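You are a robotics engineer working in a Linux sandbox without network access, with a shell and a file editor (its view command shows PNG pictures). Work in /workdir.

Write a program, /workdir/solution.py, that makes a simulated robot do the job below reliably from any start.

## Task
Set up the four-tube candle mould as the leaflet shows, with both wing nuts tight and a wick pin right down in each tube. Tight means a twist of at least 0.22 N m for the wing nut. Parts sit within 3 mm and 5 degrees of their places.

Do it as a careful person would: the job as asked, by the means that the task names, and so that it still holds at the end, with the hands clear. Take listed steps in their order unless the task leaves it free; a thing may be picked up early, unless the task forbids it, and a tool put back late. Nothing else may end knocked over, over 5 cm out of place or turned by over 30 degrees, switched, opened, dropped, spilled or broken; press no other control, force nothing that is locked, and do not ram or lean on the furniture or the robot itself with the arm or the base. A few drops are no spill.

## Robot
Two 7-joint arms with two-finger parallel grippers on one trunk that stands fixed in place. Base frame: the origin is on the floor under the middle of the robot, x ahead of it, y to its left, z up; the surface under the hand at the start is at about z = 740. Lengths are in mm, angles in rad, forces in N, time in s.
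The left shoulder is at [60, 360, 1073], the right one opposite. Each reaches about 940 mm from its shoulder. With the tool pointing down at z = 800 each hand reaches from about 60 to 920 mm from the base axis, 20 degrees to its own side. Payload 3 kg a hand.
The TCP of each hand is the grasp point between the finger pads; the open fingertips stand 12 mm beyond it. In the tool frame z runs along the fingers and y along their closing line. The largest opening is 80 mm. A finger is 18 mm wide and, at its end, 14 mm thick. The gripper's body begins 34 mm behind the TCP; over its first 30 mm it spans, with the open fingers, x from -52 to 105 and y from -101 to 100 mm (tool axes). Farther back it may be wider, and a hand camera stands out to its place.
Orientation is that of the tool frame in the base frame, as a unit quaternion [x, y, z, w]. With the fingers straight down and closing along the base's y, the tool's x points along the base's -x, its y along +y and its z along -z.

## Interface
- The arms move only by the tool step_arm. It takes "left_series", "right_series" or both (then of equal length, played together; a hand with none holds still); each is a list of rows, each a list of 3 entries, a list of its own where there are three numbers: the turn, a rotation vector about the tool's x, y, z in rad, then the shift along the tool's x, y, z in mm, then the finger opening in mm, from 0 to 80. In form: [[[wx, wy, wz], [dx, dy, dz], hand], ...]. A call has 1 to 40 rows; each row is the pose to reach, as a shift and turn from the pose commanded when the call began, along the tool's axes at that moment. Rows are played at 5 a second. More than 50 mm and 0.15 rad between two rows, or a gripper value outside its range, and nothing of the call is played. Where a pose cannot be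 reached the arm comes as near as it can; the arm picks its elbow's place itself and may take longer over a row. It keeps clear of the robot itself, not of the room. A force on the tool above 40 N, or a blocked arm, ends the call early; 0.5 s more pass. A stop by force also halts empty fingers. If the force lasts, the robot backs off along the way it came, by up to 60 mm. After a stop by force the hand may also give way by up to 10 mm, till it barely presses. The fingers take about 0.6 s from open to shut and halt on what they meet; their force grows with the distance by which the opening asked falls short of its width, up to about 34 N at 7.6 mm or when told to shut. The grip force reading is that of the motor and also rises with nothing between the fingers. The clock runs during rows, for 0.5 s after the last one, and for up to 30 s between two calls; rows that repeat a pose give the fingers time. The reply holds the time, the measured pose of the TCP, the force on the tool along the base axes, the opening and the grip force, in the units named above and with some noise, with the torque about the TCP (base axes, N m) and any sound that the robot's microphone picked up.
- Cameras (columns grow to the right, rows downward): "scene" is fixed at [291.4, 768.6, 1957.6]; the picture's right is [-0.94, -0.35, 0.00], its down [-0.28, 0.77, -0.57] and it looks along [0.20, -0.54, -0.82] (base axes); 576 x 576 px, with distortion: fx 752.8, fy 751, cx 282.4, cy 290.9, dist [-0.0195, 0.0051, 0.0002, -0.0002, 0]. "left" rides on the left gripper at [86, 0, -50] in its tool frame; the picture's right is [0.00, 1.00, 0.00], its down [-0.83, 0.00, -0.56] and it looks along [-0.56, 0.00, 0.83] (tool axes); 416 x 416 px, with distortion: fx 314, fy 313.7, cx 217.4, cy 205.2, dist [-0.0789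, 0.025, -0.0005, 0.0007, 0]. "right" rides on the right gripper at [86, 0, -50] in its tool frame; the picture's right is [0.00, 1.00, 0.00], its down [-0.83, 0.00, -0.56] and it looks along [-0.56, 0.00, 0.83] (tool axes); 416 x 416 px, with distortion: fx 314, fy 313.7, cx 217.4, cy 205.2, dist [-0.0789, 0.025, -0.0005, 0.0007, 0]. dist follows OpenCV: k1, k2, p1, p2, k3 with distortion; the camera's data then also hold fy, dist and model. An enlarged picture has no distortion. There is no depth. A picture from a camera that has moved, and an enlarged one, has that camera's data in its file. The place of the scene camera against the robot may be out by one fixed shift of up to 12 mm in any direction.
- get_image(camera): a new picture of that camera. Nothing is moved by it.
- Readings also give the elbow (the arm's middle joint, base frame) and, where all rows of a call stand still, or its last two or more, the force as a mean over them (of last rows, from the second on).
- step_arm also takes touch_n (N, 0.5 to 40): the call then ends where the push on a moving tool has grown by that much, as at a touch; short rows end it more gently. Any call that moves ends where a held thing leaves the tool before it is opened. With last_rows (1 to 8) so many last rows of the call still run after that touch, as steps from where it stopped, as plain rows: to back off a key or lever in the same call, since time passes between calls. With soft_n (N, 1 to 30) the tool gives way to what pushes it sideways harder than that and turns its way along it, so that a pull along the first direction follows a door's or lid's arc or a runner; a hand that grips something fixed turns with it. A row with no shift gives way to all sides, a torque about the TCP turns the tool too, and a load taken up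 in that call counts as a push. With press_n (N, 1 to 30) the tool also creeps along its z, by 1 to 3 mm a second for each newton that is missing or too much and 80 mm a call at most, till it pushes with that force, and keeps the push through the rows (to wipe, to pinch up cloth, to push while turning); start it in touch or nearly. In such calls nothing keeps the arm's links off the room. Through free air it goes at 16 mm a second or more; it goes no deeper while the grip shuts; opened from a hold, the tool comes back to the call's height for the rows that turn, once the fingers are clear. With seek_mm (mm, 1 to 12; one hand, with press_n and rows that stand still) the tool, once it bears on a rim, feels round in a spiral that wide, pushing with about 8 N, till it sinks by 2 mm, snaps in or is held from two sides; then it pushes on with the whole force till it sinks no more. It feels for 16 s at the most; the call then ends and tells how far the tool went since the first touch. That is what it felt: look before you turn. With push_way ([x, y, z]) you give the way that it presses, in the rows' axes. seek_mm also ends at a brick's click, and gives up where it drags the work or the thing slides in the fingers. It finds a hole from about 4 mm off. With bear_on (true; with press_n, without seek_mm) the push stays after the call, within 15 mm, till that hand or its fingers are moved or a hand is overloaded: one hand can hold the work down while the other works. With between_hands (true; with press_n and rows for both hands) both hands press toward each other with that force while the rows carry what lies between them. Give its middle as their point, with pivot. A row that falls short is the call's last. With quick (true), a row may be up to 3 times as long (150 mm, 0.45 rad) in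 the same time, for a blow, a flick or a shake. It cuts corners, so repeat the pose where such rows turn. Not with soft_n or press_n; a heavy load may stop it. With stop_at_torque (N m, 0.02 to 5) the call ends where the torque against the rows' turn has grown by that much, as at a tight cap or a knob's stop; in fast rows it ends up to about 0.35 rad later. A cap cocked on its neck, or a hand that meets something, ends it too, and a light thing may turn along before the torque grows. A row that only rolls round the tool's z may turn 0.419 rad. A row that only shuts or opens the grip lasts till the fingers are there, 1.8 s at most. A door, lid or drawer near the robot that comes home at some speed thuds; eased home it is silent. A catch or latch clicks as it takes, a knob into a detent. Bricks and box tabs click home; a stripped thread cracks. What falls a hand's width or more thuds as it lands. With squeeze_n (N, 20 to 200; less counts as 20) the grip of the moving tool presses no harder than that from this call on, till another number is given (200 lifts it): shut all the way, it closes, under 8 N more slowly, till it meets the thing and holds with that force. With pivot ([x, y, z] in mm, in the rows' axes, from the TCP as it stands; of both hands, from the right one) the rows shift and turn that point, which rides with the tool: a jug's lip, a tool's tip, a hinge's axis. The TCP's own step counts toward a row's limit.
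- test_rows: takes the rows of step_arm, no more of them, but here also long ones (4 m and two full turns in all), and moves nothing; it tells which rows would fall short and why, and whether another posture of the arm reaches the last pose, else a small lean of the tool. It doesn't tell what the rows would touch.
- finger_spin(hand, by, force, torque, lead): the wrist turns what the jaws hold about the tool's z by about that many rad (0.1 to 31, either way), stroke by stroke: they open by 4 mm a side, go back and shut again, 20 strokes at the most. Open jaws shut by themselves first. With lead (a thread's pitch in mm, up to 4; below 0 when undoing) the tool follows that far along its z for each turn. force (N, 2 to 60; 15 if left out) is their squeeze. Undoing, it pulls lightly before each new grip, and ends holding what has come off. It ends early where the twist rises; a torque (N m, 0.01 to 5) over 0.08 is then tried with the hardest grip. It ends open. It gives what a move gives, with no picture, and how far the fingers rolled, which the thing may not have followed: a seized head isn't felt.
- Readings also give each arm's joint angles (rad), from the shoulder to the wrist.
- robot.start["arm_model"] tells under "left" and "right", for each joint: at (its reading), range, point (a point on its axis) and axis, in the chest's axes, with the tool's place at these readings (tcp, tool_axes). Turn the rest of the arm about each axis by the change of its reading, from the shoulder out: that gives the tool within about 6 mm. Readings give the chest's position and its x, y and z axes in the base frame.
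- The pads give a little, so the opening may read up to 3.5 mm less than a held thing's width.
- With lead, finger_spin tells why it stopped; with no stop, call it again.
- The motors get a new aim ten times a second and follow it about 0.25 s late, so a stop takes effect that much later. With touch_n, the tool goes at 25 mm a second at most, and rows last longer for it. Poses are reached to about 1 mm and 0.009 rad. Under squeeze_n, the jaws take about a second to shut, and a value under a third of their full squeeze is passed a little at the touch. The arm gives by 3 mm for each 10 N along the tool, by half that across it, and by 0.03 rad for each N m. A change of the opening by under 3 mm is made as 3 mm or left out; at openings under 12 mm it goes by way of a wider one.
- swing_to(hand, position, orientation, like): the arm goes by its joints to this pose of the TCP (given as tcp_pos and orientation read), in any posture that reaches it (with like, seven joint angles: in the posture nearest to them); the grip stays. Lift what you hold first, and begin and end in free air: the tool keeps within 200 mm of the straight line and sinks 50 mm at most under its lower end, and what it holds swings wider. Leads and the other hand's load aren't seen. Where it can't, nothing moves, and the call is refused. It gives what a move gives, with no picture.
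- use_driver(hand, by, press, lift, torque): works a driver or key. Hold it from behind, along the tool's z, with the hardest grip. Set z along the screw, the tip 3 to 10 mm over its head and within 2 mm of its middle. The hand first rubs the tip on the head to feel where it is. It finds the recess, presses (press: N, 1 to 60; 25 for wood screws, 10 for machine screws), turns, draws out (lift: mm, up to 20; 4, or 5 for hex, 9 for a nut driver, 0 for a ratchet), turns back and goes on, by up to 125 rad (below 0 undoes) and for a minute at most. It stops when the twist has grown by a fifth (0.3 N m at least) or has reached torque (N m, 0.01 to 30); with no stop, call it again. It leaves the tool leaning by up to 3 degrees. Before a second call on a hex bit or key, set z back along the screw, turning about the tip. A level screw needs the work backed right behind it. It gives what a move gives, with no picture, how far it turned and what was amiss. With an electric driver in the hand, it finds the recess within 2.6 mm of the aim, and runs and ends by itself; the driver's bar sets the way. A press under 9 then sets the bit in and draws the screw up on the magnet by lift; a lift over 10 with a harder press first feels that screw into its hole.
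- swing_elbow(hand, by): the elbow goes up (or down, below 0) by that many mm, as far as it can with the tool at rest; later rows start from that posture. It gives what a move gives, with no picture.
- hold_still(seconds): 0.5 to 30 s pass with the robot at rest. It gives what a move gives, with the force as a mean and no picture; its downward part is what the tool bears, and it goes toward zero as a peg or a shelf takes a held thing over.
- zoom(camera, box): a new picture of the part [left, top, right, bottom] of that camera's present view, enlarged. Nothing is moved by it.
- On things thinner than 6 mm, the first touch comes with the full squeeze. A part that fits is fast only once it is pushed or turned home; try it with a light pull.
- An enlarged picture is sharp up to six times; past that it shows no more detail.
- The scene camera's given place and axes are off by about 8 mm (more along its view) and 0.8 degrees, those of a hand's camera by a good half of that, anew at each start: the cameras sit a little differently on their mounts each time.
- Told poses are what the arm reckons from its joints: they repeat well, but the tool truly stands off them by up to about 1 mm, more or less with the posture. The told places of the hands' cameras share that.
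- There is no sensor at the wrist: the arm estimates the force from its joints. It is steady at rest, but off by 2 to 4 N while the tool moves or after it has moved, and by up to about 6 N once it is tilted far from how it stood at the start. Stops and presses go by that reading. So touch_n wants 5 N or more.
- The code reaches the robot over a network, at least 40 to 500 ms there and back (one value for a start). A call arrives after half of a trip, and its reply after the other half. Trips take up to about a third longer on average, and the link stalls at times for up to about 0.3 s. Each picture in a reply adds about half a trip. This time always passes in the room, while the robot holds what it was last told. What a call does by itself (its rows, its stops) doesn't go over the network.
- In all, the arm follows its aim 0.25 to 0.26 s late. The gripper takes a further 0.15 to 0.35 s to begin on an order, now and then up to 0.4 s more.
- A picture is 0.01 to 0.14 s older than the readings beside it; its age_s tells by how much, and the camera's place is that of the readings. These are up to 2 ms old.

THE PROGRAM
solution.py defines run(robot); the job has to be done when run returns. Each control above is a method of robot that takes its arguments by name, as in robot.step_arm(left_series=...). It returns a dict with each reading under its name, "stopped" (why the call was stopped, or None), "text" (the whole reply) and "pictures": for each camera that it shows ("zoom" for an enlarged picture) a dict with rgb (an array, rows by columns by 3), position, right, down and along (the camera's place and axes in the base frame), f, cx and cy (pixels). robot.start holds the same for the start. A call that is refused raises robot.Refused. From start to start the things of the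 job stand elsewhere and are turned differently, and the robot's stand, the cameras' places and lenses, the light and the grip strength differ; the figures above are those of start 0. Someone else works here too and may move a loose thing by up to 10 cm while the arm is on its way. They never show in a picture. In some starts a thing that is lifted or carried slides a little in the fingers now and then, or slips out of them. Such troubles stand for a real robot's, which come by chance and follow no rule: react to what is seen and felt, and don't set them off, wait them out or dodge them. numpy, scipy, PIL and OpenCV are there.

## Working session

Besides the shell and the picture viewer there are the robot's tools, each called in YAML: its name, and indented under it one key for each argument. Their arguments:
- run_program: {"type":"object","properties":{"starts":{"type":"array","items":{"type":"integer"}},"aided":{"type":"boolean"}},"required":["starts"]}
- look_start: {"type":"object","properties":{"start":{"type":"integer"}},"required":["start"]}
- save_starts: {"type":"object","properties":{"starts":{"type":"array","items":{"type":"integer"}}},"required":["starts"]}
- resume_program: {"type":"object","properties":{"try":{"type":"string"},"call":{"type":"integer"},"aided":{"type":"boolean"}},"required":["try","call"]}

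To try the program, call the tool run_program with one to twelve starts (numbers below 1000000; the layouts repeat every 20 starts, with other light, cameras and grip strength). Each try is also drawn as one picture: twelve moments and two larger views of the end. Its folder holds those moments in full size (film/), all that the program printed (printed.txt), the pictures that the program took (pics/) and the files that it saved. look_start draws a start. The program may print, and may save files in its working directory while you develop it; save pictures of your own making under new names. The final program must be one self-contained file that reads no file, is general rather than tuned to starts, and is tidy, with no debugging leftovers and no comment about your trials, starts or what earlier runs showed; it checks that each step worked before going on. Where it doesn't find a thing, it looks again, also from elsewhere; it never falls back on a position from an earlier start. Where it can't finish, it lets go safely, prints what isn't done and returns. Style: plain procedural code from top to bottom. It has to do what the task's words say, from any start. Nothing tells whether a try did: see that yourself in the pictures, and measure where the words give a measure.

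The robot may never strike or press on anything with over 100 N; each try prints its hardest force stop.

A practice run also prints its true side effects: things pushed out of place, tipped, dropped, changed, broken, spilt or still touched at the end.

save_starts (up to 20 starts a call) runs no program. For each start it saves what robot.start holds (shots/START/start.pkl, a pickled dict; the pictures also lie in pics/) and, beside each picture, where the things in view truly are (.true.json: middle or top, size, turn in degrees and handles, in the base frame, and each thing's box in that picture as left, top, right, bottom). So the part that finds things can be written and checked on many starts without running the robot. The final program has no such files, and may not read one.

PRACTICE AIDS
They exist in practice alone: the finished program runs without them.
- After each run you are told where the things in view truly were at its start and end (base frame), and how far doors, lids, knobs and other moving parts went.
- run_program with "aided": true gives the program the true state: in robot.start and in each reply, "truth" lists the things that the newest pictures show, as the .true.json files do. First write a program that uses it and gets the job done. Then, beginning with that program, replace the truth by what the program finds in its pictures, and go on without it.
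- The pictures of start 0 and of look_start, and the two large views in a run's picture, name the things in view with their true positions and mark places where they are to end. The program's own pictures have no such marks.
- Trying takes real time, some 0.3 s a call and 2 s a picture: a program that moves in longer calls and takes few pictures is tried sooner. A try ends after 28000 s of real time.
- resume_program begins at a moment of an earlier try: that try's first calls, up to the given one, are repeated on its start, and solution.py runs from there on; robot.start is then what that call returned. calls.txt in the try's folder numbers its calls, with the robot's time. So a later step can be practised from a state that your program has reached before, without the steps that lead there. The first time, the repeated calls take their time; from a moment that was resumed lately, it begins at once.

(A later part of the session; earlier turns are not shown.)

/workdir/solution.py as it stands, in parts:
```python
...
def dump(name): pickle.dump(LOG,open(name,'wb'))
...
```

View /workdir/tmp/a.png

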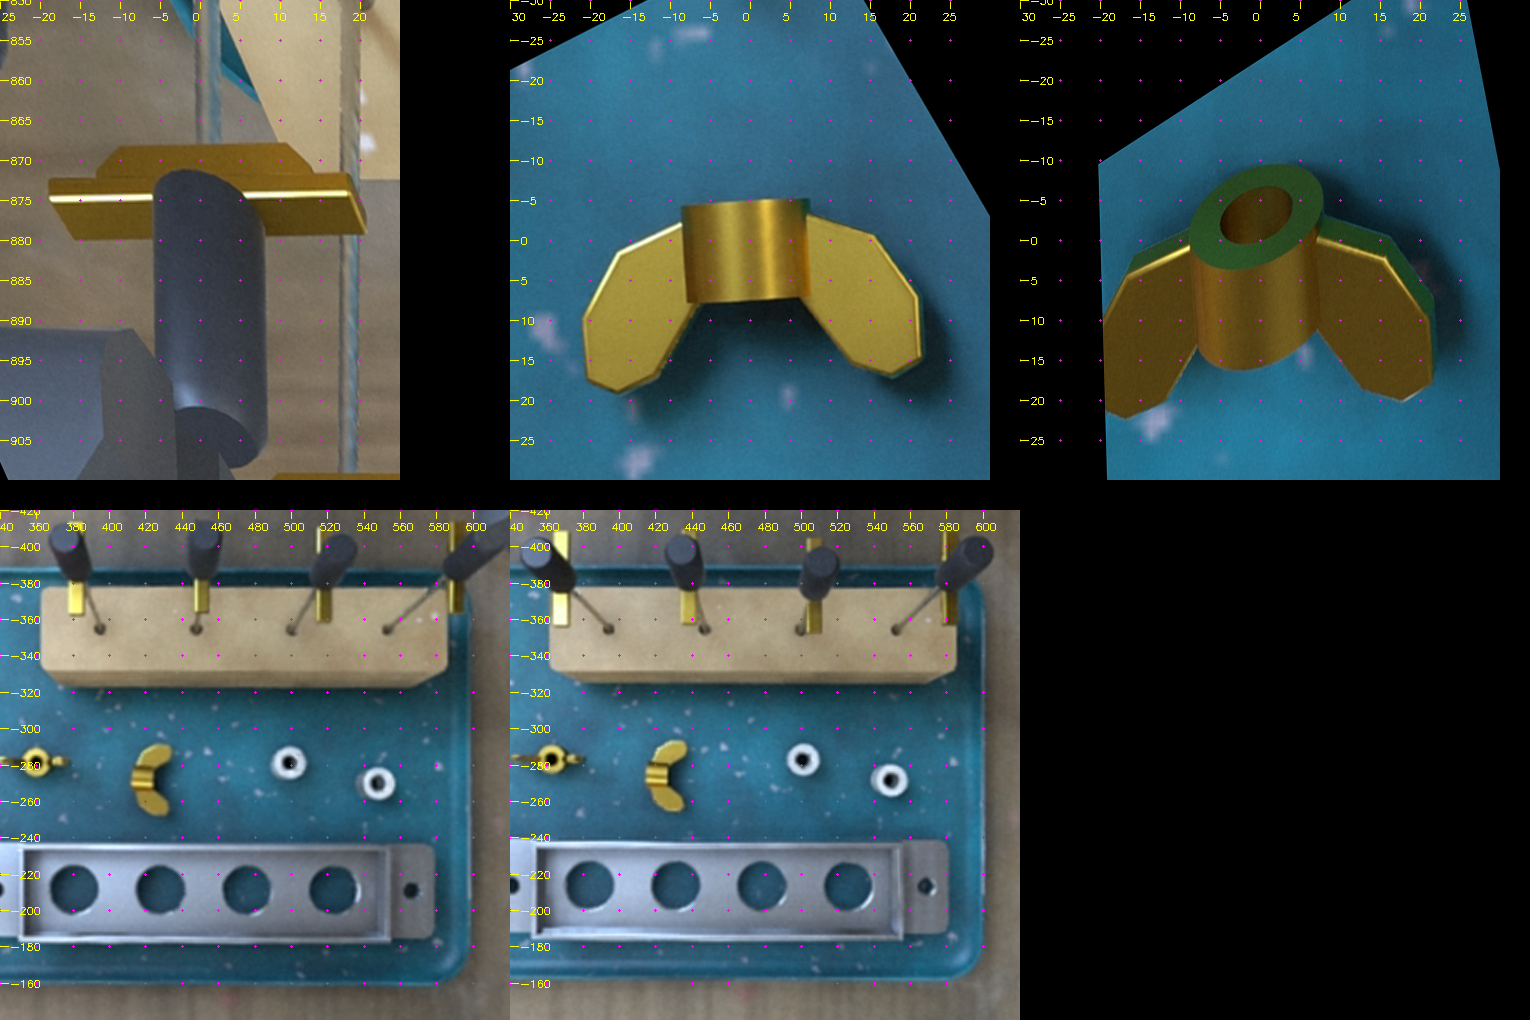

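```bash
cd /workdir; mkdir -p src; cat > src/10_core.py <<'E'
import cv2
import numpy as np
from scipy.optimize import least_squares
from scipy.spatial.transform import Rotation

HANDS = ("left", "right")
SIDE = {"left": 1.0, "right": -1.0}
UP = np.array([0.0, 0.0, 1.0])
TABLE = 740.0
TRAY = TABLE + 4.0

ARM = {hand: {"grip": 80.0, "mount": np.zeros(6)} for hand in HANDS}
WORLD = {}


class Trouble(Exception):
    """A step did not work out."""


# ---------------------------------------------------------------- geometry

def turn(axis, degrees):
    return Rotation.from_rotvec(np.radians(degrees) * np.asarray(axis, float)).as_matrix()


def rot_z(degrees):
    return turn(UP, degrees)


def pose(position, rotation=np.eye(3)):
    matrix = np.eye(4)
    matrix[:3, :3], matrix[:3, 3] = rotation, position
    return matrix


def apply(matrix, points):
    return np.asarray(points, float) @ matrix[:3, :3].T + matrix[:3, 3]


def shifted(matrix, offset):
    return pose(matrix[:3, 3] + offset, matrix[:3, :3])


def unit(vectors):
    return vectors / (np.linalg.norm(vectors, axis=-1, keepdims=True) + 1e-12)


def heading(vector):
    return np.degrees(np.arctan2(vector[1], vector[0]))


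def wrap(degrees, period=360.0):
    return (degrees + period / 2) % period - period / 2


def tool_down(yaw, pitch=0.0):
    """Fingers down; a positive pitch lifts the camera and points the fingers to its side."""
    return rot_z(yaw) @ np.diag([-1.0, 1.0, -1.0]) @ turn([0, 1, 0], pitch)


def tool_yaw(hand, matrix):
    """The yaw of a tool pose, counted within the span that the wrist can roll through."""
    middle = heading(matrix[:3, 3] - [60, 360 * SIDE[hand], 0]) - 45 * SIDE[hand]
    return middle + wrap(heading(matrix[:3, 1]) - 90 - middle)


# ---------------------------------------------------------------- arms

def forward(hand, angles):
    """The tool's pose, and each joint's axis and a point on it, at these joint angles."""
    model = WORLD["arm_model"][hand]
    turns = Rotation.from_rotvec(unit(np.array(model["axis"])) * (angles - model["at"])[:, None]).as_matrix()
    chain, axes, points = pose(WORLD["chest"]), [], []
    for axis, point, rotation in zip(model["axis"], model["point"], turns):
        axes.append(chain[:3, :3] @ axis)
        points.append(apply(chain, point))
        chain = chain @ pose(point - rotation @ point, rotation)
    return chain @ pose(model["tcp"], np.array(model["tool_axes"]).T), np.array(axes), np.array(points)


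def posture(hand, target):
    """Elbow-up joint angles for a tool pose, clear of the joint limits; None if there are none."""
    limits = np.array(WORLD["arm_model"][hand]["range"]) + [0.08, -0.08]
    limits[2], limits[3, 0] = (-0.8, 0.8), 0.6
    azimuth = heading(target[:3, 3] - [60, 360 * SIDE[hand], 0])
    roll = SIDE[hand] * (tool_yaw(hand, target) - azimuth)
    angles = np.array([-SIDE[hand] * np.radians(azimuth), 0.3, 0, 2.0, 0, 0.8, np.radians(roll)])
    for _ in range(40):
        tool, axes, points = forward(hand, angles)
        error = np.r_[(target[:3, 3] - tool[:3, 3]) / 300,
                      Rotation.from_matrix(target[:3, :3] @ tool[:3, :3].T).as_rotvec()]
        if np.linalg.norm(error) < 0.003:
            return angles
        jacobian = np.c_[np.cross(axes, tool[:3, 3] - points) / 300, axes].T * [1, 1, 0.4, 1, 1, 1, 1]
        step = jacobian.T @ np.linalg.solve(jacobian @ jacobian.T + 0.003 * np.eye(6), error)
        step *= np.array([1, 1, 0.4, 1, 1, 1, 1]) * min(1.0, 0.5 / np.abs(step).max())
        angles = np.clip(angles + step, limits[:, 0], limits[:, 1])
    return None


def note(reply):
    """Keep the readings of a reply."""
    for hand in HANDS:
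        rotation = Rotation.from_quat(reply[hand + "_orientation"]).as_matrix()
        ARM[hand].update(pose=pose(reply[hand + "_tcp_pos"], rotation),
                         opening=reply[hand + "_opening"],
                         force=np.array(reply[hand + "_wrist_force"]),
                         moment=np.array(reply[hand + "_moment"]),
                         angles=np.array(reply[hand + "_joint angles"]))
    return reply


def path(hand, start, end, stride=35.0, count=None):
    """Tool poses along a straight line, rolling the way round that the wrist allows."""
    yaws = tool_yaw(hand, start), tool_yaw(hand, end)
    first, last = rot_z(-yaws[0]) @ start[:3, :3], rot_z(-yaws[1]) @ end[:3, :3]
    lean = Rotation.from_matrix(last @ first.T).as_rotvec()
    shift = end[:3, 3] - start[:3, 3]
    angle = np.radians(abs(yaws[1] - yaws[0])) + np.linalg.norm(lean)
    count = count or int(np.ceil(max(1e-6, np.linalg.norm(shift) / stride, angle / 0.13)))
    return [pose(start[:3, 3] + share * shift,
                 rot_z(yaws[0] + share * (yaws[1] - yaws[0])) @ Rotation.from_rotvec(share * lean).as_matrix() @ first)
            for share in np.arange(1, count + 1) / count]


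def play(robot, paths, **options):
    """Play a list of tool poses for one hand or both, and return why it stopped, if it did."""
    length = max(len(poses) for poses in paths.values())
    bases = {hand: ARM[hand]["pose"] for hand in paths}
    done = 0
    while done < length:
        series, count = {}, min(40, length - done)
        for hand, poses in paths.items():
            steps = [np.linalg.inv(bases[hand]) @ poses[min(k, len(poses) - 1)] for k in range(done, done + count)]
            turns = [Rotation.from_matrix(step[:3, :3]).as_rotvec() for step in steps]
            series[hand] = [[w.tolist(), step[:3, 3].tolist(), float(ARM[hand]["grip"])] for w, step in zip(turns, steps)]
            count = min([count] + [k + 1 for k, w in enumerate(turns) if np.linalg.norm(w) > 2.9])
        reply = note(robot.step_arm(**{hand + "_series": rows[:count] for hand, rows in series.items()}, **options))
        if reply["stopped"]:
            return reply["stopped"]
        done += count
        bases = {hand: poses[min(done, len(poses)) - 1] for hand, poses in paths.items()}
    return None


def move(robot, hand, *targets, stride=35.0, rest=1, **options):
    """Go through the given tool poses in straight lines."""
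    poses, start = [], ARM[hand]["pose"]
    for target in targets:
        poses += path(hand, start, target, stride)
        start = target
    return play(robot, {hand: poses + poses[-1:] * rest}, **options)


def miss(hand, target):
    """How far the tool is from a pose, in mm and in degrees."""
    step = np.linalg.inv(target) @ ARM[hand]["pose"]
    return np.linalg.norm(step[:3, 3]), np.degrees(Rotation.from_matrix(step[:3, :3]).magnitude())


# ---------------------------------------------------------------- cameras

def view_of(hand, picture):
    """A picture together with the place of its camera, as told."""
    left, _, right = np.linalg.svd(np.array([picture["right"], picture["down"], picture["along"]]).T)
    return {"hand": hand, "rgb": np.asarray(picture["rgb"]), "told": pose(picture["position"], left @ right),
            "focal": np.array([picture["f"], picture.get("fy", picture["f"])]),
            "centre": np.array([picture["cx"], picture["cy"]]) - 0.5,
            "dist": np.array(picture.get("dist", np.zeros(5)), float),
            "tool": ARM[hand]["pose"], "opening": ARM[hand]["opening"]}


def mounted(view, mount):
    """The view with its camera's true place: mount is a shift in mm and a turn in 1/300 rad."""
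    return dict(view, camera=view["told"] @ pose(mount[:3], Rotation.from_rotvec(mount[3:] / 300).as_matrix()))


def project(view, points):
    local = (np.asarray(points, float) - view["camera"][:3, 3]) @ view["camera"][:3, :3]
    depth = np.maximum(local[..., 2], 1e-3)
    x, y = np.clip(local[..., 0] / depth, -1.5, 1.5), np.clip(local[..., 1] / depth, -1.5, 1.5)
    k1, k2, p1, p2, k3 = view["dist"]
    r2 = x * x + y * y
    scale = 1 + r2 * (k1 + r2 * (k2 + r2 * k3))
    bent = np.stack([x * scale + 2 * p1 * x * y + p2 * (r2 + 2 * x * x),
                     y * scale + p1 * (r2 + 2 * y * y) + 2 * p2 * x * y], -1)
    return view["centre"] + view["focal"] * bent


def rays(view, pixels):
    flat = (np.asarray(pixels, float).reshape(-1, 1, 2) - view["centre"]) / view["focal"]
    flat = cv2.undistortPoints(flat, np.eye(3), view["dist"]).reshape(-1, 2)
    return unit(np.c_[flat, np.ones(len(flat))] @ view["camera"][:3, :3].T)


def picture(robot, hand):
    return mounted(view_of(hand, robot.get_image(camera=hand)["pictures"][hand]), ARM[hand]["mount"])


def close_up(robot, hand, points, margin=12.0):
    """An enlarged picture that takes in these points, as far as the camera sees them."""
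    lens = ARM[hand]["lens"]
    now = mounted(dict(lens, told=ARM[hand]["pose"] @ np.linalg.inv(lens["tool"]) @ lens["told"]), ARM[hand]["mount"])
    size = lens["rgb"].shape[0]
    pixels = np.clip(project(now, points).reshape(-1, 2), 0, size)
    half = np.clip(np.ptp(pixels, axis=0).max() / 2 + margin, size / 12, size / 2)
    middle = np.clip((pixels.min(0) + pixels.max(0)) / 2, half, size - half)
    reply = robot.zoom(camera=hand, box=[int(round(v)) for v in np.r_[middle - half, middle + half]])
    return mounted(view_of(hand, reply["pictures"]["zoom"]), ARM[hand]["mount"])


def aim(point, distance, yaw, pitch):
    """The tool pose from which the hand's camera looks at a point."""
    rotation = tool_down(yaw, pitch)
    return pose(np.asarray(point, float) - rotation @ (np.array([86, 0, -50]) + distance * np.array([-0.5625, 0, 0.8268])),
                rotation)


def wake(robot):
    WORLD["arm_model"] = robot.start["arm_model"]
    WORLD["chest"] = np.array(robot.start["chest position"])
    note(robot.start)
    for hand in HANDS:
        ARM[hand]["lens"] = view_of(hand, robot.start["pictures"][hand])

E
cat > tmp/t.py <<'E'
exec(open('src/10_core.py').read())
import pickle,time
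class R: start=pickle.load(open('shots/0/start.pkl','rb'))
wake(R)
np.set_printoptions(precision=2,suppress=True,linewidth=200)
for h in HANDS:
    print(forward(h,ARM[h]['angles'])[0][:3,3],ARM[h]['pose'][:3,3], posture(h,ARM[h]['pose']))
    s=SIDE[h]; y=330 if s>0 else -270
    for P,d,yaw,pitch in [((520,y),430,0,32),((520,y),430,-90*s,20),((540,y),430,-170*s,25),((520,y),430,60*s,15),((720,y),480,0,5),((540,30),450,-30*s,15)]:
        T=aim([*P,744],d,yaw,pitch); t=time.time(); q=posture(h,T); print(h,T[:3,3],tool_yaw(h,T),q,time.time()-t)
h='right'
for x in (300,400,500,600,700,800,850,880):
    print(x,[ ''.join('#' if posture(h,pose([x,-300,750],tool_down(yaw,p))) is not None else '.' for yaw in range(-120,240,20)) for p in (0,-10,45)])
for P in ([480,0,905],[640,168,905],[400,-80,905]):
  for h in HANDS: print(P,h,[ ''.join('#' if posture(h,pose(P,tool_down(yaw,p))) is not None else '.' for yaw in range(-180,180,20)) for p in (0,-45,80)])
E
python3 tmp/t.py
```

```text
[554.11 299.78 999.92] [ 554.3  299.8 1000.7] [ 0.12 -0.06 -0.    2.33  0.    0.87  0.12]
left [ 549.71  330.   1085.7 ] -7.105427357601002e-15 [0.05 0.18 0.   1.76 0.03 1.76 0.05] 0.0010402202606201172
left [ 520.    371.98 1084.41] -89.99999999999997 [ 0.12 -0.25 -0.02  2.33 -0.39  1.14 -1.29] 0.001020669937133789
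left [ 551.97  332.11 1086.77] -170.0 [ 0.07 -0.35  0.    2.55 -0.2   0.53 -2.75] 0.0009043216705322266
left [ 484.26  268.09 1079.46] 59.99999999999997 [ 0.11 -0.29  0.01  2.35  0.26  1.2   1.05] 0.0009019374847412109
left [ 566.93  330.   1105.58] 7.105427357601002e-15 [ 0.06 -0.09  0.    2.07  0.01  1.25  0.06] 0.0008985996246337891
left [ 472.38   69.04 1098.34] -30.0 [0.6  0.01 0.   1.94 0.02 1.45 0.08] 0.0009095668792724609
[ 579.76 -224.79 1012.35] [ 580.4 -225.  1012.7] [0.25 0.04 0.   2.18 0.   0.92 0.25]
right [ 549.71 -270.   1085.7 ] 0.0 [0.15 0.2  0.   1.74 0.08 1.76 0.14] 0.0009026527404785156
right [ 520.   -311.98 1084.41] 90.0 [ 0.25 -0.22 -0.02  2.28 -0.37  1.19 -1.18] 0.0009706020355224609
right [ 551.97 -272.11 1086.77] 170.0 [ 0.2  -0.32 -0.    2.51 -0.29  0.56 -2.55] 0.0008611679077148438
right [ 484.26 -208.09 1079.46] -59.999999999999986 [ 0.24 -0.26  0.01  2.33  0.28  1.16  1.17] 0.0008645057678222656
right [ 566.93 -270.   1105.58] 0.0 [ 0.17 -0.07  0.    2.05  0.02  1.25  0.17] 0.0008544921875
right [ 472.38   -9.04 1098.34] 30.000000000000014 [0.69 0.12 0.   1.8  0.04 1.48 0.16] 0.0008707046508789062
300 ['..................', '.........######...', '##############....']
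400 ['##################', '##################', '###############...']
500 ['##################', '.#################', '##############....']
600 ['.#################', '..################', '##############....']
700 ['.################.', '..###############.', '#####...#######..#']
800 ['.################.', '.################.', '###........######.']
850 ['.################.', '..##########......', '##..........#####.']
880 ['..................', '.....####.........', '#...........#####.']
[480, 0, 905] left ['#############..###', '#######.......####', '######...#####....']
[480, 0, 905] right ['####..############', '#####.......######', '#....#####...#####']
[640, 168, 905] left ['##############..##', '##########......##', '.#####.....####...']
[640, 168, 905] right ['####..############', '.......#########..', '##...##.........##']
[400, -80, 905] left ['#############..###', '######........####', '######..######...#']
[400, -80, 905] right ['####..############', '#####.......######', '#....#############']
```

```bash
cd /workdir; cat > dev/collect.py <<'E'
import pickle,time
def run(robot):
    wake(robot); t0=time.time()
    out=dict(truth=robot.start['truth'],views=[],close=[],start={k:v for k,v in robot.start.items() if k!='pictures'})
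    plan=[((520,0),430,0,32),((720,0),480,0,5),((520,0),430,-90,20),((540,0),430,-170,25),((520,0),430,60,15)]
    for (x,_),d,yaw,pitch in plan:
        T={h:aim([x,{'left':340,'right':-280}[h],TRAY],d,yaw*SIDE[h],pitch) for h in HANDS}
        P={h:path(h,ARM[h]['pose'],T[h]) for h in HANDS}
        st=play(robot,{h:P[h]+P[h][-1:]*2 for h in HANDS})
        for h in HANDS: out['views'].append(picture(robot,h))
    tr=robot.start['truth']
    f=[t for t in tr if t['name']=='mould frame'][0]['centre']
    for h in HANDS:
        T=aim([560,40,TRAY],470,-20*SIDE[h],15)
        move(robot,h,T,rest=2); out['views'].append(picture(robot,h))
        if h=='left':
            for nm in ('tip former','mould tube'):
                t=[t for t in tr if t['name']==nm][0]; c=np.array(t['centre'])
                for yaw,pitch in ((0,30),(-70,0)):
                    T=aim(c+[0,0,t['size'][2]/2],290 if nm=='tip former' else 220,yaw,pitch); move(robot,h,T,rest=2)
                    v=close_up(robot,h,[c-np.array(t['size'])*.6,c+np.array(t['size'])*.6]); v['thing']=t; out['close'].append(v)
            T=pose([450,400,1080],tool_down(0)); move(robot,h,T,rest=2)
            for k in range(3):
                print('settle',np.round(ARM[h]['pose'][:3,3]-T[:3,3],2),np.round(miss(h,T),2),end=' | ')
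                move(robot,h,T,rest=1)
            print(ARM[h]['angles'])
    pickle.dump(out,open('survey.pkl','wb')); print('real',time.time()-t0)
E
cat src/10_core.py dev/collect.py > solution.py
```

```text
(no output)
```

run_program:
  starts: [0,1,2,3,4,5,6,7,8,9]
  aided: true

```text
start 0: the program ran to its end; ended at 48 s after 32 calls; force stops 0; side effects: none; picture: runs/006_start0/film.png
truly, at the start (base frame, mm): mould frame middle [576.0, 27.0, 821.0], turned -157.0 degrees; tip former middle [427.0, 377.0, 759.0], turned -89.0 degrees; mould tube middle [567.0, 380.0, 799.0], turned -89.0 degrees; wick pin middle [500.0, -358.0, 826.0], turned -89.0 degrees; tip former middle [429.0, 292.0, 759.0], turned -89.0 degrees; mould tube middle [569.0, 295.0, 799.0], turned -89.0 degrees; wick pin middle [552.0, -357.0, 826.0], turned -89.0 degrees; tip former middle [509.0, 376.0, 759.0], turned -62.0 degrees; mould tube middle [655.0, 418.0, 799.0], turned -22.0 degrees; wick pin middle [603.0, -355.0, 826.0], turned -89.0 degrees; tip former middle [514.0, 305.0, 759.0], turned -4.0 degrees; mould tube middle [659.0, 321.0, 799.0], turned 61.0 degrees; wick pin middle [782.0, -234.0, 744.0], turned 38.0 degrees; pouring trough middle [555.0, -210.0, 756.0], turned 1.0 degrees; spacer middle [592.0, -303.0, 752.0], turned -43.0 degrees; spacer middle [676.0, -296.0, 752.0], turned 17.0 degrees
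truly, at the end (base frame, mm): mould frame middle [576.0, 27.0, 821.0], turned -157.0 degrees; tip former middle [427.0, 377.0, 759.0], turned -89.0 degrees; mould tube middle [567.0, 380.0, 799.0], turned -89.0 degrees; wick pin middle [500.0, -358.0, 826.0], turned -89.0 degrees; tip former middle [429.0, 292.0, 759.0], turned -89.0 degrees; mould tube middle [569.0, 295.0, 799.0], turned -89.0 degrees; wick pin middle [552.0, -357.0, 826.0], turned -89.0 degrees; tip former middle [509.0, 376.0, 759.0], turned -62.0 degrees; mould tube middle [655.0, 418.0, 799.0], turned -22.0 degrees; tip former middle [514.0, 305.0, 759.0], turned -4.0 degrees; mould tube middle [659.0, 321.0, 799.0], turned 61.0 degrees; wick pin middle [782.0, -234.0, 744.0], turned 38.0 degrees; pouring trough middle [555.0, -210.0, 756.0], turned 1.0 degrees; spacer middle [592.0, -303.0, 752.0], turned -43.0 degrees; spacer middle [676.0, -296.0, 752.0], turned 17.0 degrees; wing nut middle [456.0, -288.0, 755.0], turned 1.0 degrees
settle [ 0.5 -0.6 -0.5] [0.93 0.26] | settle [0.1 0.2 0.4] [0.46 0.28] | settle [ 0.   0.2 -0.5] [0.54 0.23] | [-0.148 -0.487  0.042  2.536  0.021  1.093 -0.117]
real 62.628252029418945

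start 1: the program ran to its end; ended at 60 s after 32 calls; force stops 0; side effects: none; picture: runs/006_start1/film.png
truly, at the start (base frame, mm): mould frame middle [603.0, 121.0, 821.0], turned 32.0 degrees; tip former middle [425.0, 425.0, 759.0], turned -88.0 degrees; mould tube middle [565.0, 405.0, 799.0], turned -137.0 degrees; wick pin middle [500.0, -305.0, 826.0], turned -89.0 degrees; tip former middle [427.0, 299.0, 759.0], turned -109.0 degrees; mould tube middle [569.0, 345.0, 799.0], turned -88.0 degrees; wick pin middle [552.0, -305.0, 826.0], turned -89.0 degrees; tip former middle [496.0, 483.0, 759.0], turned 69.0 degrees; mould tube middle [635.0, 433.0, 799.0], turned -88.0 degrees; wick pin middle [604.0, -303.0, 826.0], turned -89.0 degrees; tip former middle [723.0, 425.0, 755.0], turned -159.0 degrees; mould tube middle [639.0, 348.0, 799.0], turned -88.0 degrees; wick pin middle [697.0, -309.0, 767.0], turned -8.0 degrees; pouring trough middle [556.0, -159.0, 756.0], turned 1.0 degrees; spacer middle [578.0, -218.0, 752.0], turned 127.0 degrees; spacer middle [625.0, -223.0, 752.0], turned 111.0 degrees
truly, at the end (base frame, mm): mould frame middle [603.0, 121.0, 821.0], turned 32.0 degrees; mould tube middle [565.0, 405.0, 799.0], turned -137.0 degrees; tip former middle [427.0, 299.0, 759.0], turned -109.0 degrees; mould tube middle [569.0, 345.0, 799.0], turned -88.0 degrees; mould tube middle [635.0, 433.0, 799.0], turned -88.0 degrees; wick pin middle [604.0, -303.0, 826.0], turned -89.0 degrees; tip former middle [723.0, 425.0, 755.0], turned -159.0 degrees; mould tube middle [639.0, 348.0, 799.0], turned -88.0 degrees; wick pin middle [697.0, -309.0, 767.0], turned -8.0 degrees; pouring trough middle [556.0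, -159.0, 756.0], turned 1.0 degrees; spacer middle [578.0, -218.0, 752.0], turned 127.0 degrees; spacer middle [625.0, -223.0, 752.0], turned 111.0 degrees; wing nut middle [421.0, -244.0, 752.0], turned -118.0 degrees; wing nut middle [532.0, -236.0, 755.0], turned 1.0 degrees; tube tray middle [532.0, 389.0, 746.0], turned -88.0 degrees
settle [ 0.7 -0.2  0.4] [0.83 0.43] | settle [-0.1  0.2  0.1] [0.24 0.26] | settle [-0.1  0.2  0.1] [0.24 0.26] | [-0.157 -0.489  0.054  2.541  0.021  1.087 -0.127]
real 76.45710825920105

start 2: the program ran to its end; ended at 51 s after 32 calls; force stops 0; side effects: none; picture: runs/006_start2/film.png
truly, at the start (base frame, mm): mould frame middle [475.0, 0.0, 821.0], turned 174.0 degrees; tip former middle [343.0, 325.0, 759.0], turned -90.0 degrees; mould tube middle [471.0, 312.0, 799.0], turned -68.0 degrees; wick pin middle [392.0, -394.0, 826.0], turned -100.0 degrees; tip former middle [327.0, 218.0, 759.0], turned 87.0 degrees; mould tube middle [489.0, 225.0, 799.0], turned -79.0 degrees; wick pin middle [442.0, -403.0, 826.0], turned -100.0 degrees; tip former middle [623.0, 289.0, 755.0], turned 54.0 degrees; mould tube middle [553.0, 325.0, 799.0], turned -90.0 degrees; wick pin middle [493.0, -410.0, 826.0], turned -100.0 degrees; tip former middle [476.0, 385.0, 759.0], turned -7.0 degrees; mould tube middle [553.0, 240.0, 799.0], turned -90.0 degrees; wick pin middle [609.0, -407.0, 756.0], turned 149.0 degrees; pouring trough middle [472.0, -259.0, 756.0], turned -10.0 degrees; spacer middle [485.0, -342.0, 752.0], turned 83.0 degrees; spacer middle [584.0, -334.0, 752.0], turned -125.0 degrees
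truly, at the end (base frame, mm): mould frame middle [475.0, 0.0, 821.0], turned 174.0 degrees; tip former middle [343.0, 325.0, 759.0], turned -90.0 degrees; mould tube middle [471.0, 312.0, 799.0], turned -68.0 degrees; tip former middle [327.0, 218.0, 759.0], turned 87.0 degrees; mould tube middle [489.0, 225.0, 799.0], turned -79.0 degrees; wick pin middle [442.0, -403.0, 826.0], turned -100.0 degrees; tip former middle [623.0, 289.0, 755.0], turned 54.0 degrees; mould tube middle [553.0, 325.0, 799.0], turned -90.0 degrees; tip former middle [476.0, 385.0, 759.0], turned -7.0 degrees; mould tube middle [553.0, 240.0, 799.0], turned -90.0 degrees; wick pin middle [609.0, -407.0, 756.0], turned 149.0 degrees; pouring trough middle [472.0, -259.0, 756.0], turned -10.0 degrees; spacer middle [485.0, -342.0, 752.0], turned 83.0 degrees; spacer middle [584.0, -334.0, 752.0], turned -125.0 degrees; wing nut middle [361.0, -317.0, 755.0], turned -10.0 degrees; wing nut middle [435.0, -330.0, 755.0], turned -10.0 degrees
settle [-0.1  0.1 -0.2] [0.24 0.16] | settle [-0.1  0.1 -0.1] [0.17 0.11] | settle [ 0.   0.1 -0.1] [0.14 0.36] | [ 0.52  -0.579 -0.564  2.525 -0.328  1.14   0.175]
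real 64.54649496078491

start 3: the program ran to its end; ended at 53 s after 32 calls; force stops 0; side effects: none; picture: runs/006_start3/film.png
truly, at the start (base frame, mm): mould frame middle [556.0, -10.0, 821.0], turned -79.0 degrees; tip former middle [397.0, 321.0, 759.0], turned -90.0 degrees; mould tube middle [554.0, 296.0, 799.0], turned -76.0 degrees; wick pin middle [446.0, -403.0, 826.0], turned -90.0 degrees; tip former middle [411.0, 213.0, 759.0], turned -60.0 degrees; mould tube middle [538.0, 237.0, 799.0], turned -90.0 degrees; wick pin middle [498.0, -404.0, 826.0], turned -90.0 degrees; tip former middle [479.0, 352.0, 759.0], turned 93.0 degrees; mould tube middle [610.0, 340.0, 799.0], turned 83.0 degrees; wick pin middle [550.0, -403.0, 826.0], turned -90.0 degrees; tip former middle [686.0, 220.0, 755.0], turned -43.0 degrees; mould tube middle [608.0, 237.0, 799.0], turned -90.0 degrees; wick pin middle [704.0, -371.0, 751.0], turned 134.0 degrees; pouring trough middle [503.0, -257.0, 756.0], turned 0.0 degrees; spacer middle [533.0, -351.0, 752.0], turned -93.0 degrees; spacer middle [556.0, -308.0, 752.0], turned -4.0 degrees
truly, at the end (base frame, mm): mould frame middle [556.0, -10.0, 821.0], turned -79.0 degrees; tip former middle [397.0, 321.0, 759.0], turned -90.0 degrees; mould tube middle [554.0, 296.0, 799.0], turned -76.0 degrees; wick pin middle [446.0, -403.0, 826.0], turned -90.0 degrees; tip former middle [411.0, 213.0, 759.0], turned -60.0 degrees; mould tube middle [538.0, 237.0, 799.0], turned -90.0 degrees; wick pin middle [498.0, -404.0, 826.0], turned -90.0 degrees; tip former middle [479.0, 352.0, 759.0], turned 93.0 degrees; mould tube middle [610.0, 340.0, 799.0], turned 83.0 degrees; wick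 pin middle [550.0, -403.0, 826.0], turned -90.0 degrees; tip former middle [686.0, 220.0, 755.0], turned -43.0 degrees; mould tube middle [608.0, 237.0, 799.0], turned -90.0 degrees; wick pin middle [704.0, -371.0, 751.0], turned 134.0 degrees; pouring trough middle [503.0, -257.0, 756.0], turned 0.0 degrees; spacer middle [533.0, -351.0, 752.0], turned -93.0 degrees; spacer middle [556.0, -308.0, 752.0], turned -4.0 degrees
settle [-0.1 -0.2  0.6] [0.64 0.36] | settle [ 0.  -0.2 -0.4] [0.45 0.36] | settle [ 0.  -0.1  0.5] [0.51 0.53] | [-0.115 -0.485  0.01   2.536  0.01   1.091 -0.103]
real 67.30865263938904

start 4: the program ran to its end; ended at 48 s after 32 calls; force stops 0; side effects: none; picture: runs/006_start4/film.png
truly, at the start (base frame, mm): mould frame middle [480.0, 19.0, 821.0], turned -40.0 degrees; tip former middle [333.0, 373.0, 759.0], turned -88.0 degrees; mould tube middle [486.0, 352.0, 799.0], turned -32.0 degrees; wick pin middle [396.0, -353.0, 826.0], turned -90.0 degrees; tip former middle [369.0, 294.0, 759.0], turned -17.0 degrees; mould tube middle [475.0, 292.0, 799.0], turned -88.0 degrees; wick pin middle [448.0, -354.0, 826.0], turned -90.0 degrees; tip former middle [394.0, 411.0, 759.0], turned 82.0 degrees; mould tube middle [546.0, 356.0, 799.0], turned -133.0 degrees; wick pin middle [498.0, -352.0, 826.0], turned -90.0 degrees; tip former middle [495.0, 419.0, 759.0], turned 138.0 degrees; mould tube middle [545.0, 294.0, 799.0], turned -88.0 degrees; wick pin middle [552.0, -354.0, 826.0], turned -90.0 degrees; pouring trough middle [453.0, -207.0, 756.0], turned 0.0 degrees; spacer middle [503.0, -283.0, 752.0], turned -90.0 degrees; spacer middle [555.0, -271.0, 752.0], turned 38.0 degrees
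truly, at the end (base frame, mm): mould frame middle [480.0, 19.0, 821.0], turned -40.0 degrees; tip former middle [333.0, 373.0, 759.0], turned -88.0 degrees; mould tube middle [486.0, 352.0, 799.0], turned -32.0 degrees; wick pin middle [396.0, -353.0, 826.0], turned -90.0 degrees; tip former middle [369.0, 294.0, 759.0], turned -17.0 degrees; mould tube middle [475.0, 292.0, 799.0], turned -88.0 degrees; wick pin middle [448.0, -354.0, 826.0], turned -90.0 degrees; tip former middle [394.0, 411.0, 759.0], turned 82.0 degrees; mould tube middle [546.0, 356.0, 799.0], turned -133.0 degrees; wick pin middle [498.0, -352.0, 826.0], turned -90.0 degrees; tip former middle [495.0, 419.0, 759.0], turned 138.0 degrees; mould tube middle [545.0, 294.0, 799.0], turned -88.0 degrees; wick pin middle [552.0, -354.0, 826.0], turned -90.0 degrees; pouring trough middle [453.0, -207.0, 756.0], turned 0.0 degrees; spacer middle [503.0, -283.0, 752.0], turned -90.0 degrees; spacer middle [555.0, -271.0, 752.0], turned 38.0 degrees
settle [-0.4  0.5 -0.2] [0.67 0.2 ] | settle [0.4 0.6 0. ] [0.72 0.47] | settle [ 0.  -0.7  0.1] [0.71 0.49] | [ 0.354 -0.527 -0.415  2.525 -0.23   1.122  0.091]
real 62.1976957321167

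start 5: the program ran to its end; ended at 51 s after 32 calls; force stops 0; side effects: none; picture: runs/006_start5/film.png
truly, at the start (base frame, mm): mould frame middle [516.0, 41.0, 821.0], turned -94.0 degrees; tip former middle [343.0, 375.0, 759.0], turned -90.0 degrees; mould tube middle [490.0, 347.0, 799.0], turned -55.0 degrees; wick pin middle [391.0, -354.0, 826.0], turned -92.0 degrees; tip former middle [323.0, 294.0, 759.0], turned -137.0 degrees; mould tube middle [483.0, 290.0, 799.0], turned -90.0 degrees; wick pin middle [443.0, -357.0, 826.0], turned -92.0 degrees; tip former middle [621.0, 267.0, 755.0], turned 88.0 degrees; mould tube middle [618.0, 376.0, 795.0], turned -7.0 degrees; wick pin middle [494.0, -357.0, 826.0], turned -92.0 degrees; tip former middle [424.0, 270.0, 759.0], turned 27.0 degrees; mould tube middle [553.0, 290.0, 799.0], turned -90.0 degrees; wick pin middle [547.0, -361.0, 826.0], turned -92.0 degrees; pouring trough middle [454.0, -210.0, 756.0], turned -2.0 degrees; spacer middle [470.0, -274.0, 752.0], turned 4.0 degrees; spacer middle [561.0, -268.0, 752.0], turned 75.0 degrees
truly, at the end (base frame, mm): mould frame middle [516.0, 41.0, 821.0], turned -94.0 degrees; tip former middle [343.0, 375.0, 759.0], turned -90.0 degrees; mould tube middle [490.0, 347.0, 799.0], turned -55.0 degrees; wick pin middle [391.0, -354.0, 826.0], turned -92.0 degrees; tip former middle [323.0, 294.0, 759.0], turned -137.0 degrees; mould tube middle [483.0, 290.0, 799.0], turned -90.0 degrees; tip former middle [621.0, 267.0, 755.0], turned 88.0 degrees; mould tube middle [618.0, 376.0, 795.0], turned -7.0 degrees; tip former middle [424.0, 270.0, 759.0], turned 27.0 degrees; mould tube middle [553.0, 290.0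, 799.0], turned -90.0 degrees; pouring trough middle [454.0, -210.0, 756.0], turned -2.0 degrees; spacer middle [470.0, -274.0, 752.0], turned 4.0 degrees; spacer middle [561.0, -268.0, 752.0], turned 75.0 degrees; wing nut middle [370.0, -299.0, 752.0], turned -157.0 degrees; wing nut middle [426.0, -285.0, 755.0], turned -2.0 degrees; tube tray middle [448.0, 335.0, 746.0], turned -90.0 degrees
settle [-0.1  0.2 -0.3] [0.37 0.43] | settle [ 0.4 -0.2  0.6] [0.75 0.5 ] | settle [ 0.4 -0.3 -0.5] [0.71 0.43] | [-2.000e-03 -4.920e-01 -9.300e-02  2.539e+00 -5.100e-02  1.087e+00
 -6.500e-02]
real 64.54991602897644

start 6: the program ran to its end; ended at 56 s after 32 calls; force stops 0; side effects: none; picture: runs/006_start6/film.png
truly, at the start (base frame, mm): mould frame middle [499.0, 64.0, 821.0], turned -24.0 degrees; tip former middle [339.0, 363.0, 759.0], turned -81.0 degrees; mould tube middle [477.0, 386.0, 799.0], turned -81.0 degrees; wick pin middle [396.0, -353.0, 826.0], turned -90.0 degrees; tip former middle [360.0, 249.0, 759.0], turned -134.0 degrees; mould tube middle [501.0, 283.0, 799.0], turned -30.0 degrees; wick pin middle [448.0, -354.0, 826.0], turned -90.0 degrees; tip former middle [406.0, 374.0, 759.0], turned -81.0 degrees; mould tube middle [542.0, 439.0, 799.0], turned -66.0 degrees; wick pin middle [500.0, -353.0, 826.0], turned -90.0 degrees; tip former middle [432.0, 322.0, 759.0], turned -1.0 degrees; mould tube middle [560.0, 314.0, 799.0], turned -81.0 degrees; wick pin middle [594.0, -333.0, 753.0], turned -151.0 degrees; pouring trough middle [453.0, -207.0, 756.0], turned 0.0 degrees; spacer middle [491.0, -257.0, 752.0], turned 87.0 degrees; spacer middle [545.0, -274.0, 752.0], turned -125.0 degrees
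truly, at the end (base frame, mm): mould frame middle [499.0, 64.0, 821.0], turned -24.0 degrees; tip former middle [339.0, 363.0, 759.0], turned -81.0 degrees; mould tube middle [477.0, 386.0, 799.0], turned -81.0 degrees; wick pin middle [396.0, -353.0, 826.0], turned -90.0 degrees; tip former middle [360.0, 249.0, 759.0], turned -134.0 degrees; mould tube middle [501.0, 283.0, 799.0], turned -30.0 degrees; wick pin middle [448.0, -354.0, 826.0], turned -90.0 degrees; tip former middle [406.0, 374.0, 759.0], turned -81.0 degrees; mould tube middle [542.0, 439.0, 799.0], turned -66.0 degrees; wick pin middle [500.0, -353.0, 826.0], turned -90.0 degrees; tip former middle [432.0, 322.0, 759.0], turned -1.0 degrees; mould tube middle [560.0, 314.0, 799.0], turned -81.0 degrees; wick pin middle [594.0, -333.0, 753.0], turned -151.0 degrees; pouring trough middle [453.0, -207.0, 756.0], turned 0.0 degrees; spacer middle [491.0, -257.0, 752.0], turned 87.0 degrees; spacer middle [545.0, -274.0, 752.0], turned -125.0 degrees
settle [ 0.5  0.8 -0.2] [0.96 0.28] | settle [-0.2  0.1  0.7] [0.73 0.46] | settle [ 0.6 -0.5 -0.5] [0.93 0.26] | [ 0.328 -0.529 -0.396  2.532 -0.215  1.112  0.079]
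real 71.59819412231445

start 7: the program ran to its end; ended at 55 s after 32 calls; force stops 0; side effects: none; picture: runs/006_start7/film.png
truly, at the start (base frame, mm): mould frame middle [543.0, 75.0, 821.0], turned -100.0 degrees; tip former middle [393.0, 425.0, 759.0], turned -90.0 degrees; mould tube middle [541.0, 472.0, 799.0], turned 92.0 degrees; wick pin middle [445.0, -312.0, 826.0], turned -93.0 degrees; tip former middle [393.0, 340.0, 759.0], turned -90.0 degrees; mould tube middle [524.0, 316.0, 799.0], turned -160.0 degrees; wick pin middle [496.0, -315.0, 826.0], turned -93.0 degrees; tip former middle [511.0, 403.0, 759.0], turned -52.0 degrees; mould tube middle [668.0, 468.0, 795.0], turned -40.0 degrees; wick pin middle [547.0, -315.0, 826.0], turned -93.0 degrees; tip former middle [670.0, 376.0, 755.0], turned -83.0 degrees; mould tube middle [596.0, 368.0, 799.0], turned -29.0 degrees; wick pin middle [704.0, -251.0, 752.0], turned 75.0 degrees; pouring trough middle [508.0, -168.0, 756.0], turned -3.0 degrees; spacer middle [566.0, -224.0, 752.0], turned 44.0 degrees; spacer middle [617.0, -231.0, 752.0], turned 10.0 degrees
truly, at the end (base frame, mm): mould frame middle [543.0, 75.0, 821.0], turned -100.0 degrees; tip former middle [393.0, 425.0, 759.0], turned -90.0 degrees; mould tube middle [541.0, 472.0, 799.0], turned 92.0 degrees; wick pin middle [445.0, -312.0, 826.0], turned -93.0 degrees; tip former middle [393.0, 340.0, 759.0], turned -90.0 degrees; mould tube middle [524.0, 316.0, 799.0], turned -160.0 degrees; wick pin middle [496.0, -315.0, 826.0], turned -93.0 degrees; tip former middle [511.0, 403.0, 759.0], turned -52.0 degrees; mould tube middle [668.0, 468.0, 795.0], turned -40.0 degrees; wick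 pin middle [547.0, -315.0, 826.0], turned -93.0 degrees; tip former middle [670.0, 376.0, 755.0], turned -83.0 degrees; mould tube middle [596.0, 368.0, 799.0], turned -29.0 degrees; wick pin middle [704.0, -251.0, 752.0], turned 75.0 degrees; pouring trough middle [508.0, -168.0, 756.0], turned -3.0 degrees; spacer middle [566.0, -224.0, 752.0], turned 44.0 degrees; spacer middle [617.0, -231.0, 752.0], turned 10.0 degrees
settle [ 0.2 -0.8  0.1] [0.83 0.43] | settle [-0.6  0.   0.1] [0.61 0.32] | settle [ 1.2 -0.1  0.1] [1.21 0.5 ] | [-0.138 -0.489  0.033  2.538  0.016  1.094 -0.115]
real 67.62962770462036

start 8: the program ran to its end; ended at 54 s after 32 calls; force stops 0; side effects: none; picture: runs/006_start8/film.png
truly, at the start (base frame, mm): mould frame middle [485.0, 32.0, 821.0], turned -86.0 degrees; tip former middle [343.0, 375.0, 759.0], turned -90.0 degrees; mould tube middle [511.0, 396.0, 799.0], turned 67.0 degrees; wick pin middle [396.0, -353.0, 826.0], turned -90.0 degrees; tip former middle [349.0, 247.0, 759.0], turned -35.0 degrees; mould tube middle [483.0, 290.0, 799.0], turned -90.0 degrees; wick pin middle [448.0, -354.0, 826.0], turned -90.0 degrees; tip former middle [431.0, 422.0, 759.0], turned -98.0 degrees; mould tube middle [572.0, 420.0, 799.0], turned 135.0 degrees; wick pin middle [500.0, -354.0, 826.0], turned -90.0 degrees; tip former middle [428.0, 321.0, 759.0], turned -4.0 degrees; mould tube middle [626.0, 279.0, 795.0], turned -19.0 degrees; wick pin middle [679.0, -315.0, 744.0], turned 44.0 degrees; pouring trough middle [453.0, -207.0, 756.0], turned 0.0 degrees; spacer middle [503.0, -283.0, 752.0], turned -90.0 degrees; spacer middle [558.0, -283.0, 752.0], turned -90.0 degrees
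truly, at the end (base frame, mm): mould frame middle [485.0, 32.0, 821.0], turned -86.0 degrees; tip former middle [343.0, 375.0, 759.0], turned -90.0 degrees; mould tube middle [511.0, 396.0, 799.0], turned 67.0 degrees; wick pin middle [396.0, -353.0, 826.0], turned -90.0 degrees; tip former middle [349.0, 247.0, 759.0], turned -35.0 degrees; mould tube middle [483.0, 290.0, 799.0], turned -90.0 degrees; wick pin middle [448.0, -354.0, 826.0], turned -90.0 degrees; tip former middle [431.0, 422.0, 759.0], turned -98.0 degrees; mould tube middle [572.0, 420.0, 799.0], turned 135.0 degrees; wick pin middle [500.0, -354.0, 826.0], turned -90.0 degrees; tip former middle [428.0, 321.0, 759.0], turned -4.0 degrees; mould tube middle [626.0, 279.0, 795.0], turned -19.0 degrees; wick pin middle [679.0, -315.0, 744.0], turned 44.0 degrees; pouring trough middle [453.0, -207.0, 756.0], turned 0.0 degrees; spacer middle [503.0, -283.0, 752.0], turned -90.0 degrees; spacer middle [558.0, -283.0, 752.0], turned -90.0 degrees
settle [-0.7 -0.1  0. ] [0.71 0.38] | settle [ 0.4  0.5 -0.2] [0.67 0.26] | settle [ 0.2 -0.2 -0.5] [0.57 0.26] | [ 0.033 -0.49  -0.124  2.534 -0.07   1.094 -0.042]
real 67.12433218955994

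start 9: the program ran to its end; ended at 56 s after 32 calls; force stops 0; side effects: none; picture: runs/006_start9/film.png
truly, at the start (base frame, mm): mould frame middle [601.0, -2.0, 821.0], turned 162.0 degrees; tip former middle [441.0, 388.0, 759.0], turned -90.0 degrees; mould tube middle [581.0, 388.0, 799.0], turned -90.0 degrees; wick pin middle [506.0, -360.0, 826.0], turned -90.0 degrees; tip former middle [421.0, 322.0, 759.0], turned 140.0 degrees; mould tube middle [580.0, 303.0, 799.0], turned -90.0 degrees; wick pin middle [557.0, -360.0, 826.0], turned -90.0 degrees; tip former middle [527.0, 388.0, 759.0], turned -180.0 degrees; mould tube middle [673.0, 406.0, 799.0], turned -81.0 degrees; wick pin middle [608.0, -358.0, 826.0], turned -90.0 degrees; tip former middle [508.0, 303.0, 759.0], turned -90.0 degrees; mould tube middle [670.0, 325.0, 799.0], turned 95.0 degrees; wick pin middle [741.0, -295.0, 753.0], turned 93.0 degrees; pouring trough middle [563.0, -213.0, 756.0], turned 0.0 degrees; spacer middle [598.0, -313.0, 752.0], turned -104.0 degrees; spacer middle [668.0, -289.0, 752.0], turned -91.0 degrees
truly, at the end (base frame, mm): mould frame middle [601.0, -2.0, 821.0], turned 162.0 degrees; tip former middle [441.0, 388.0, 759.0], turned -90.0 degrees; mould tube middle [581.0, 388.0, 799.0], turned -90.0 degrees; wick pin middle [506.0, -360.0, 826.0], turned -90.0 degrees; tip former middle [421.0, 322.0, 759.0], turned 140.0 degrees; mould tube middle [580.0, 303.0, 799.0], turned -90.0 degrees; wick pin middle [557.0, -360.0, 826.0], turned -90.0 degrees; tip former middle [527.0, 388.0, 759.0], turned -180.0 degrees; mould tube middle [673.0, 406.0, 799.0], turned -81.0 degrees; wick pin middle [608.0, -358.0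, 826.0], turned -90.0 degrees; tip former middle [508.0, 303.0, 759.0], turned -90.0 degrees; mould tube middle [670.0, 325.0, 799.0], turned 95.0 degrees; wick pin middle [741.0, -295.0, 753.0], turned 93.0 degrees; pouring trough middle [563.0, -213.0, 756.0], turned 0.0 degrees; spacer middle [598.0, -313.0, 752.0], turned -104.0 degrees; spacer middle [668.0, -289.0, 752.0], turned -91.0 degrees
settle [-0.6  0.  -0.2] [0.63 0.51] | settle [0.5 0.3 0.1] [0.59 0.36] | settle [ 0.1 -0.1 -0.1] [0.17 0.47] | [-0.168 -0.49   0.061  2.539  0.033  1.087 -0.129]
real 69.11149144172668
```

```bash
cd /workdir; python3 - <<'E'
s=open('dev/collect.py').read()
a=s.index("            for k in range(3):"); b=s.index("    pickle.dump")
s=s[:a]+'''            if abs(f[0]-499)<2 and abs(f[1]+13)<2:
                def rep(tag): print(tag,np.round(ARM[h]['pose'][:3,3]-T[:3,3],2),np.round(1000*Rotation.from_matrix(ARM[h]['pose'][:3,:3]@T[:3,:3].T).as_rotvec()))
                def raw(rows,tag,**k): note(robot.step_arm(left_series=[[list(w),list(d),80] for w,d in rows],**k)); rep(tag)
                Z=(0,0,0); rep('start')
                for k in range(3): raw([(Z,Z)]*2,'zero')
                note(robot.hold_still(seconds=2)); rep('hold')
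                for k in range(4): raw([(Z,(0,0,.2))]*2,'z.2')
                for k in range(4): raw([(Z,(0,.5,0))]*2,'y.5')
                for k in range(5): raw([(Z,(0,0,2))]*2,'z2')
                for k in range(4): raw([(Z,(0,0,5)),(Z,(0,0,10)),(Z,(0,0,10))],'z10')
                for k in range(4): raw([(Z,(0,0,j)) for j in range(1,6)],'z5touch',touch_n=6)
'''+s[b:]
open('dev/collect.py','w').write(s)
E
cat src/10_core.py dev/collect.py > solution.py
```

```text
(no output)
```

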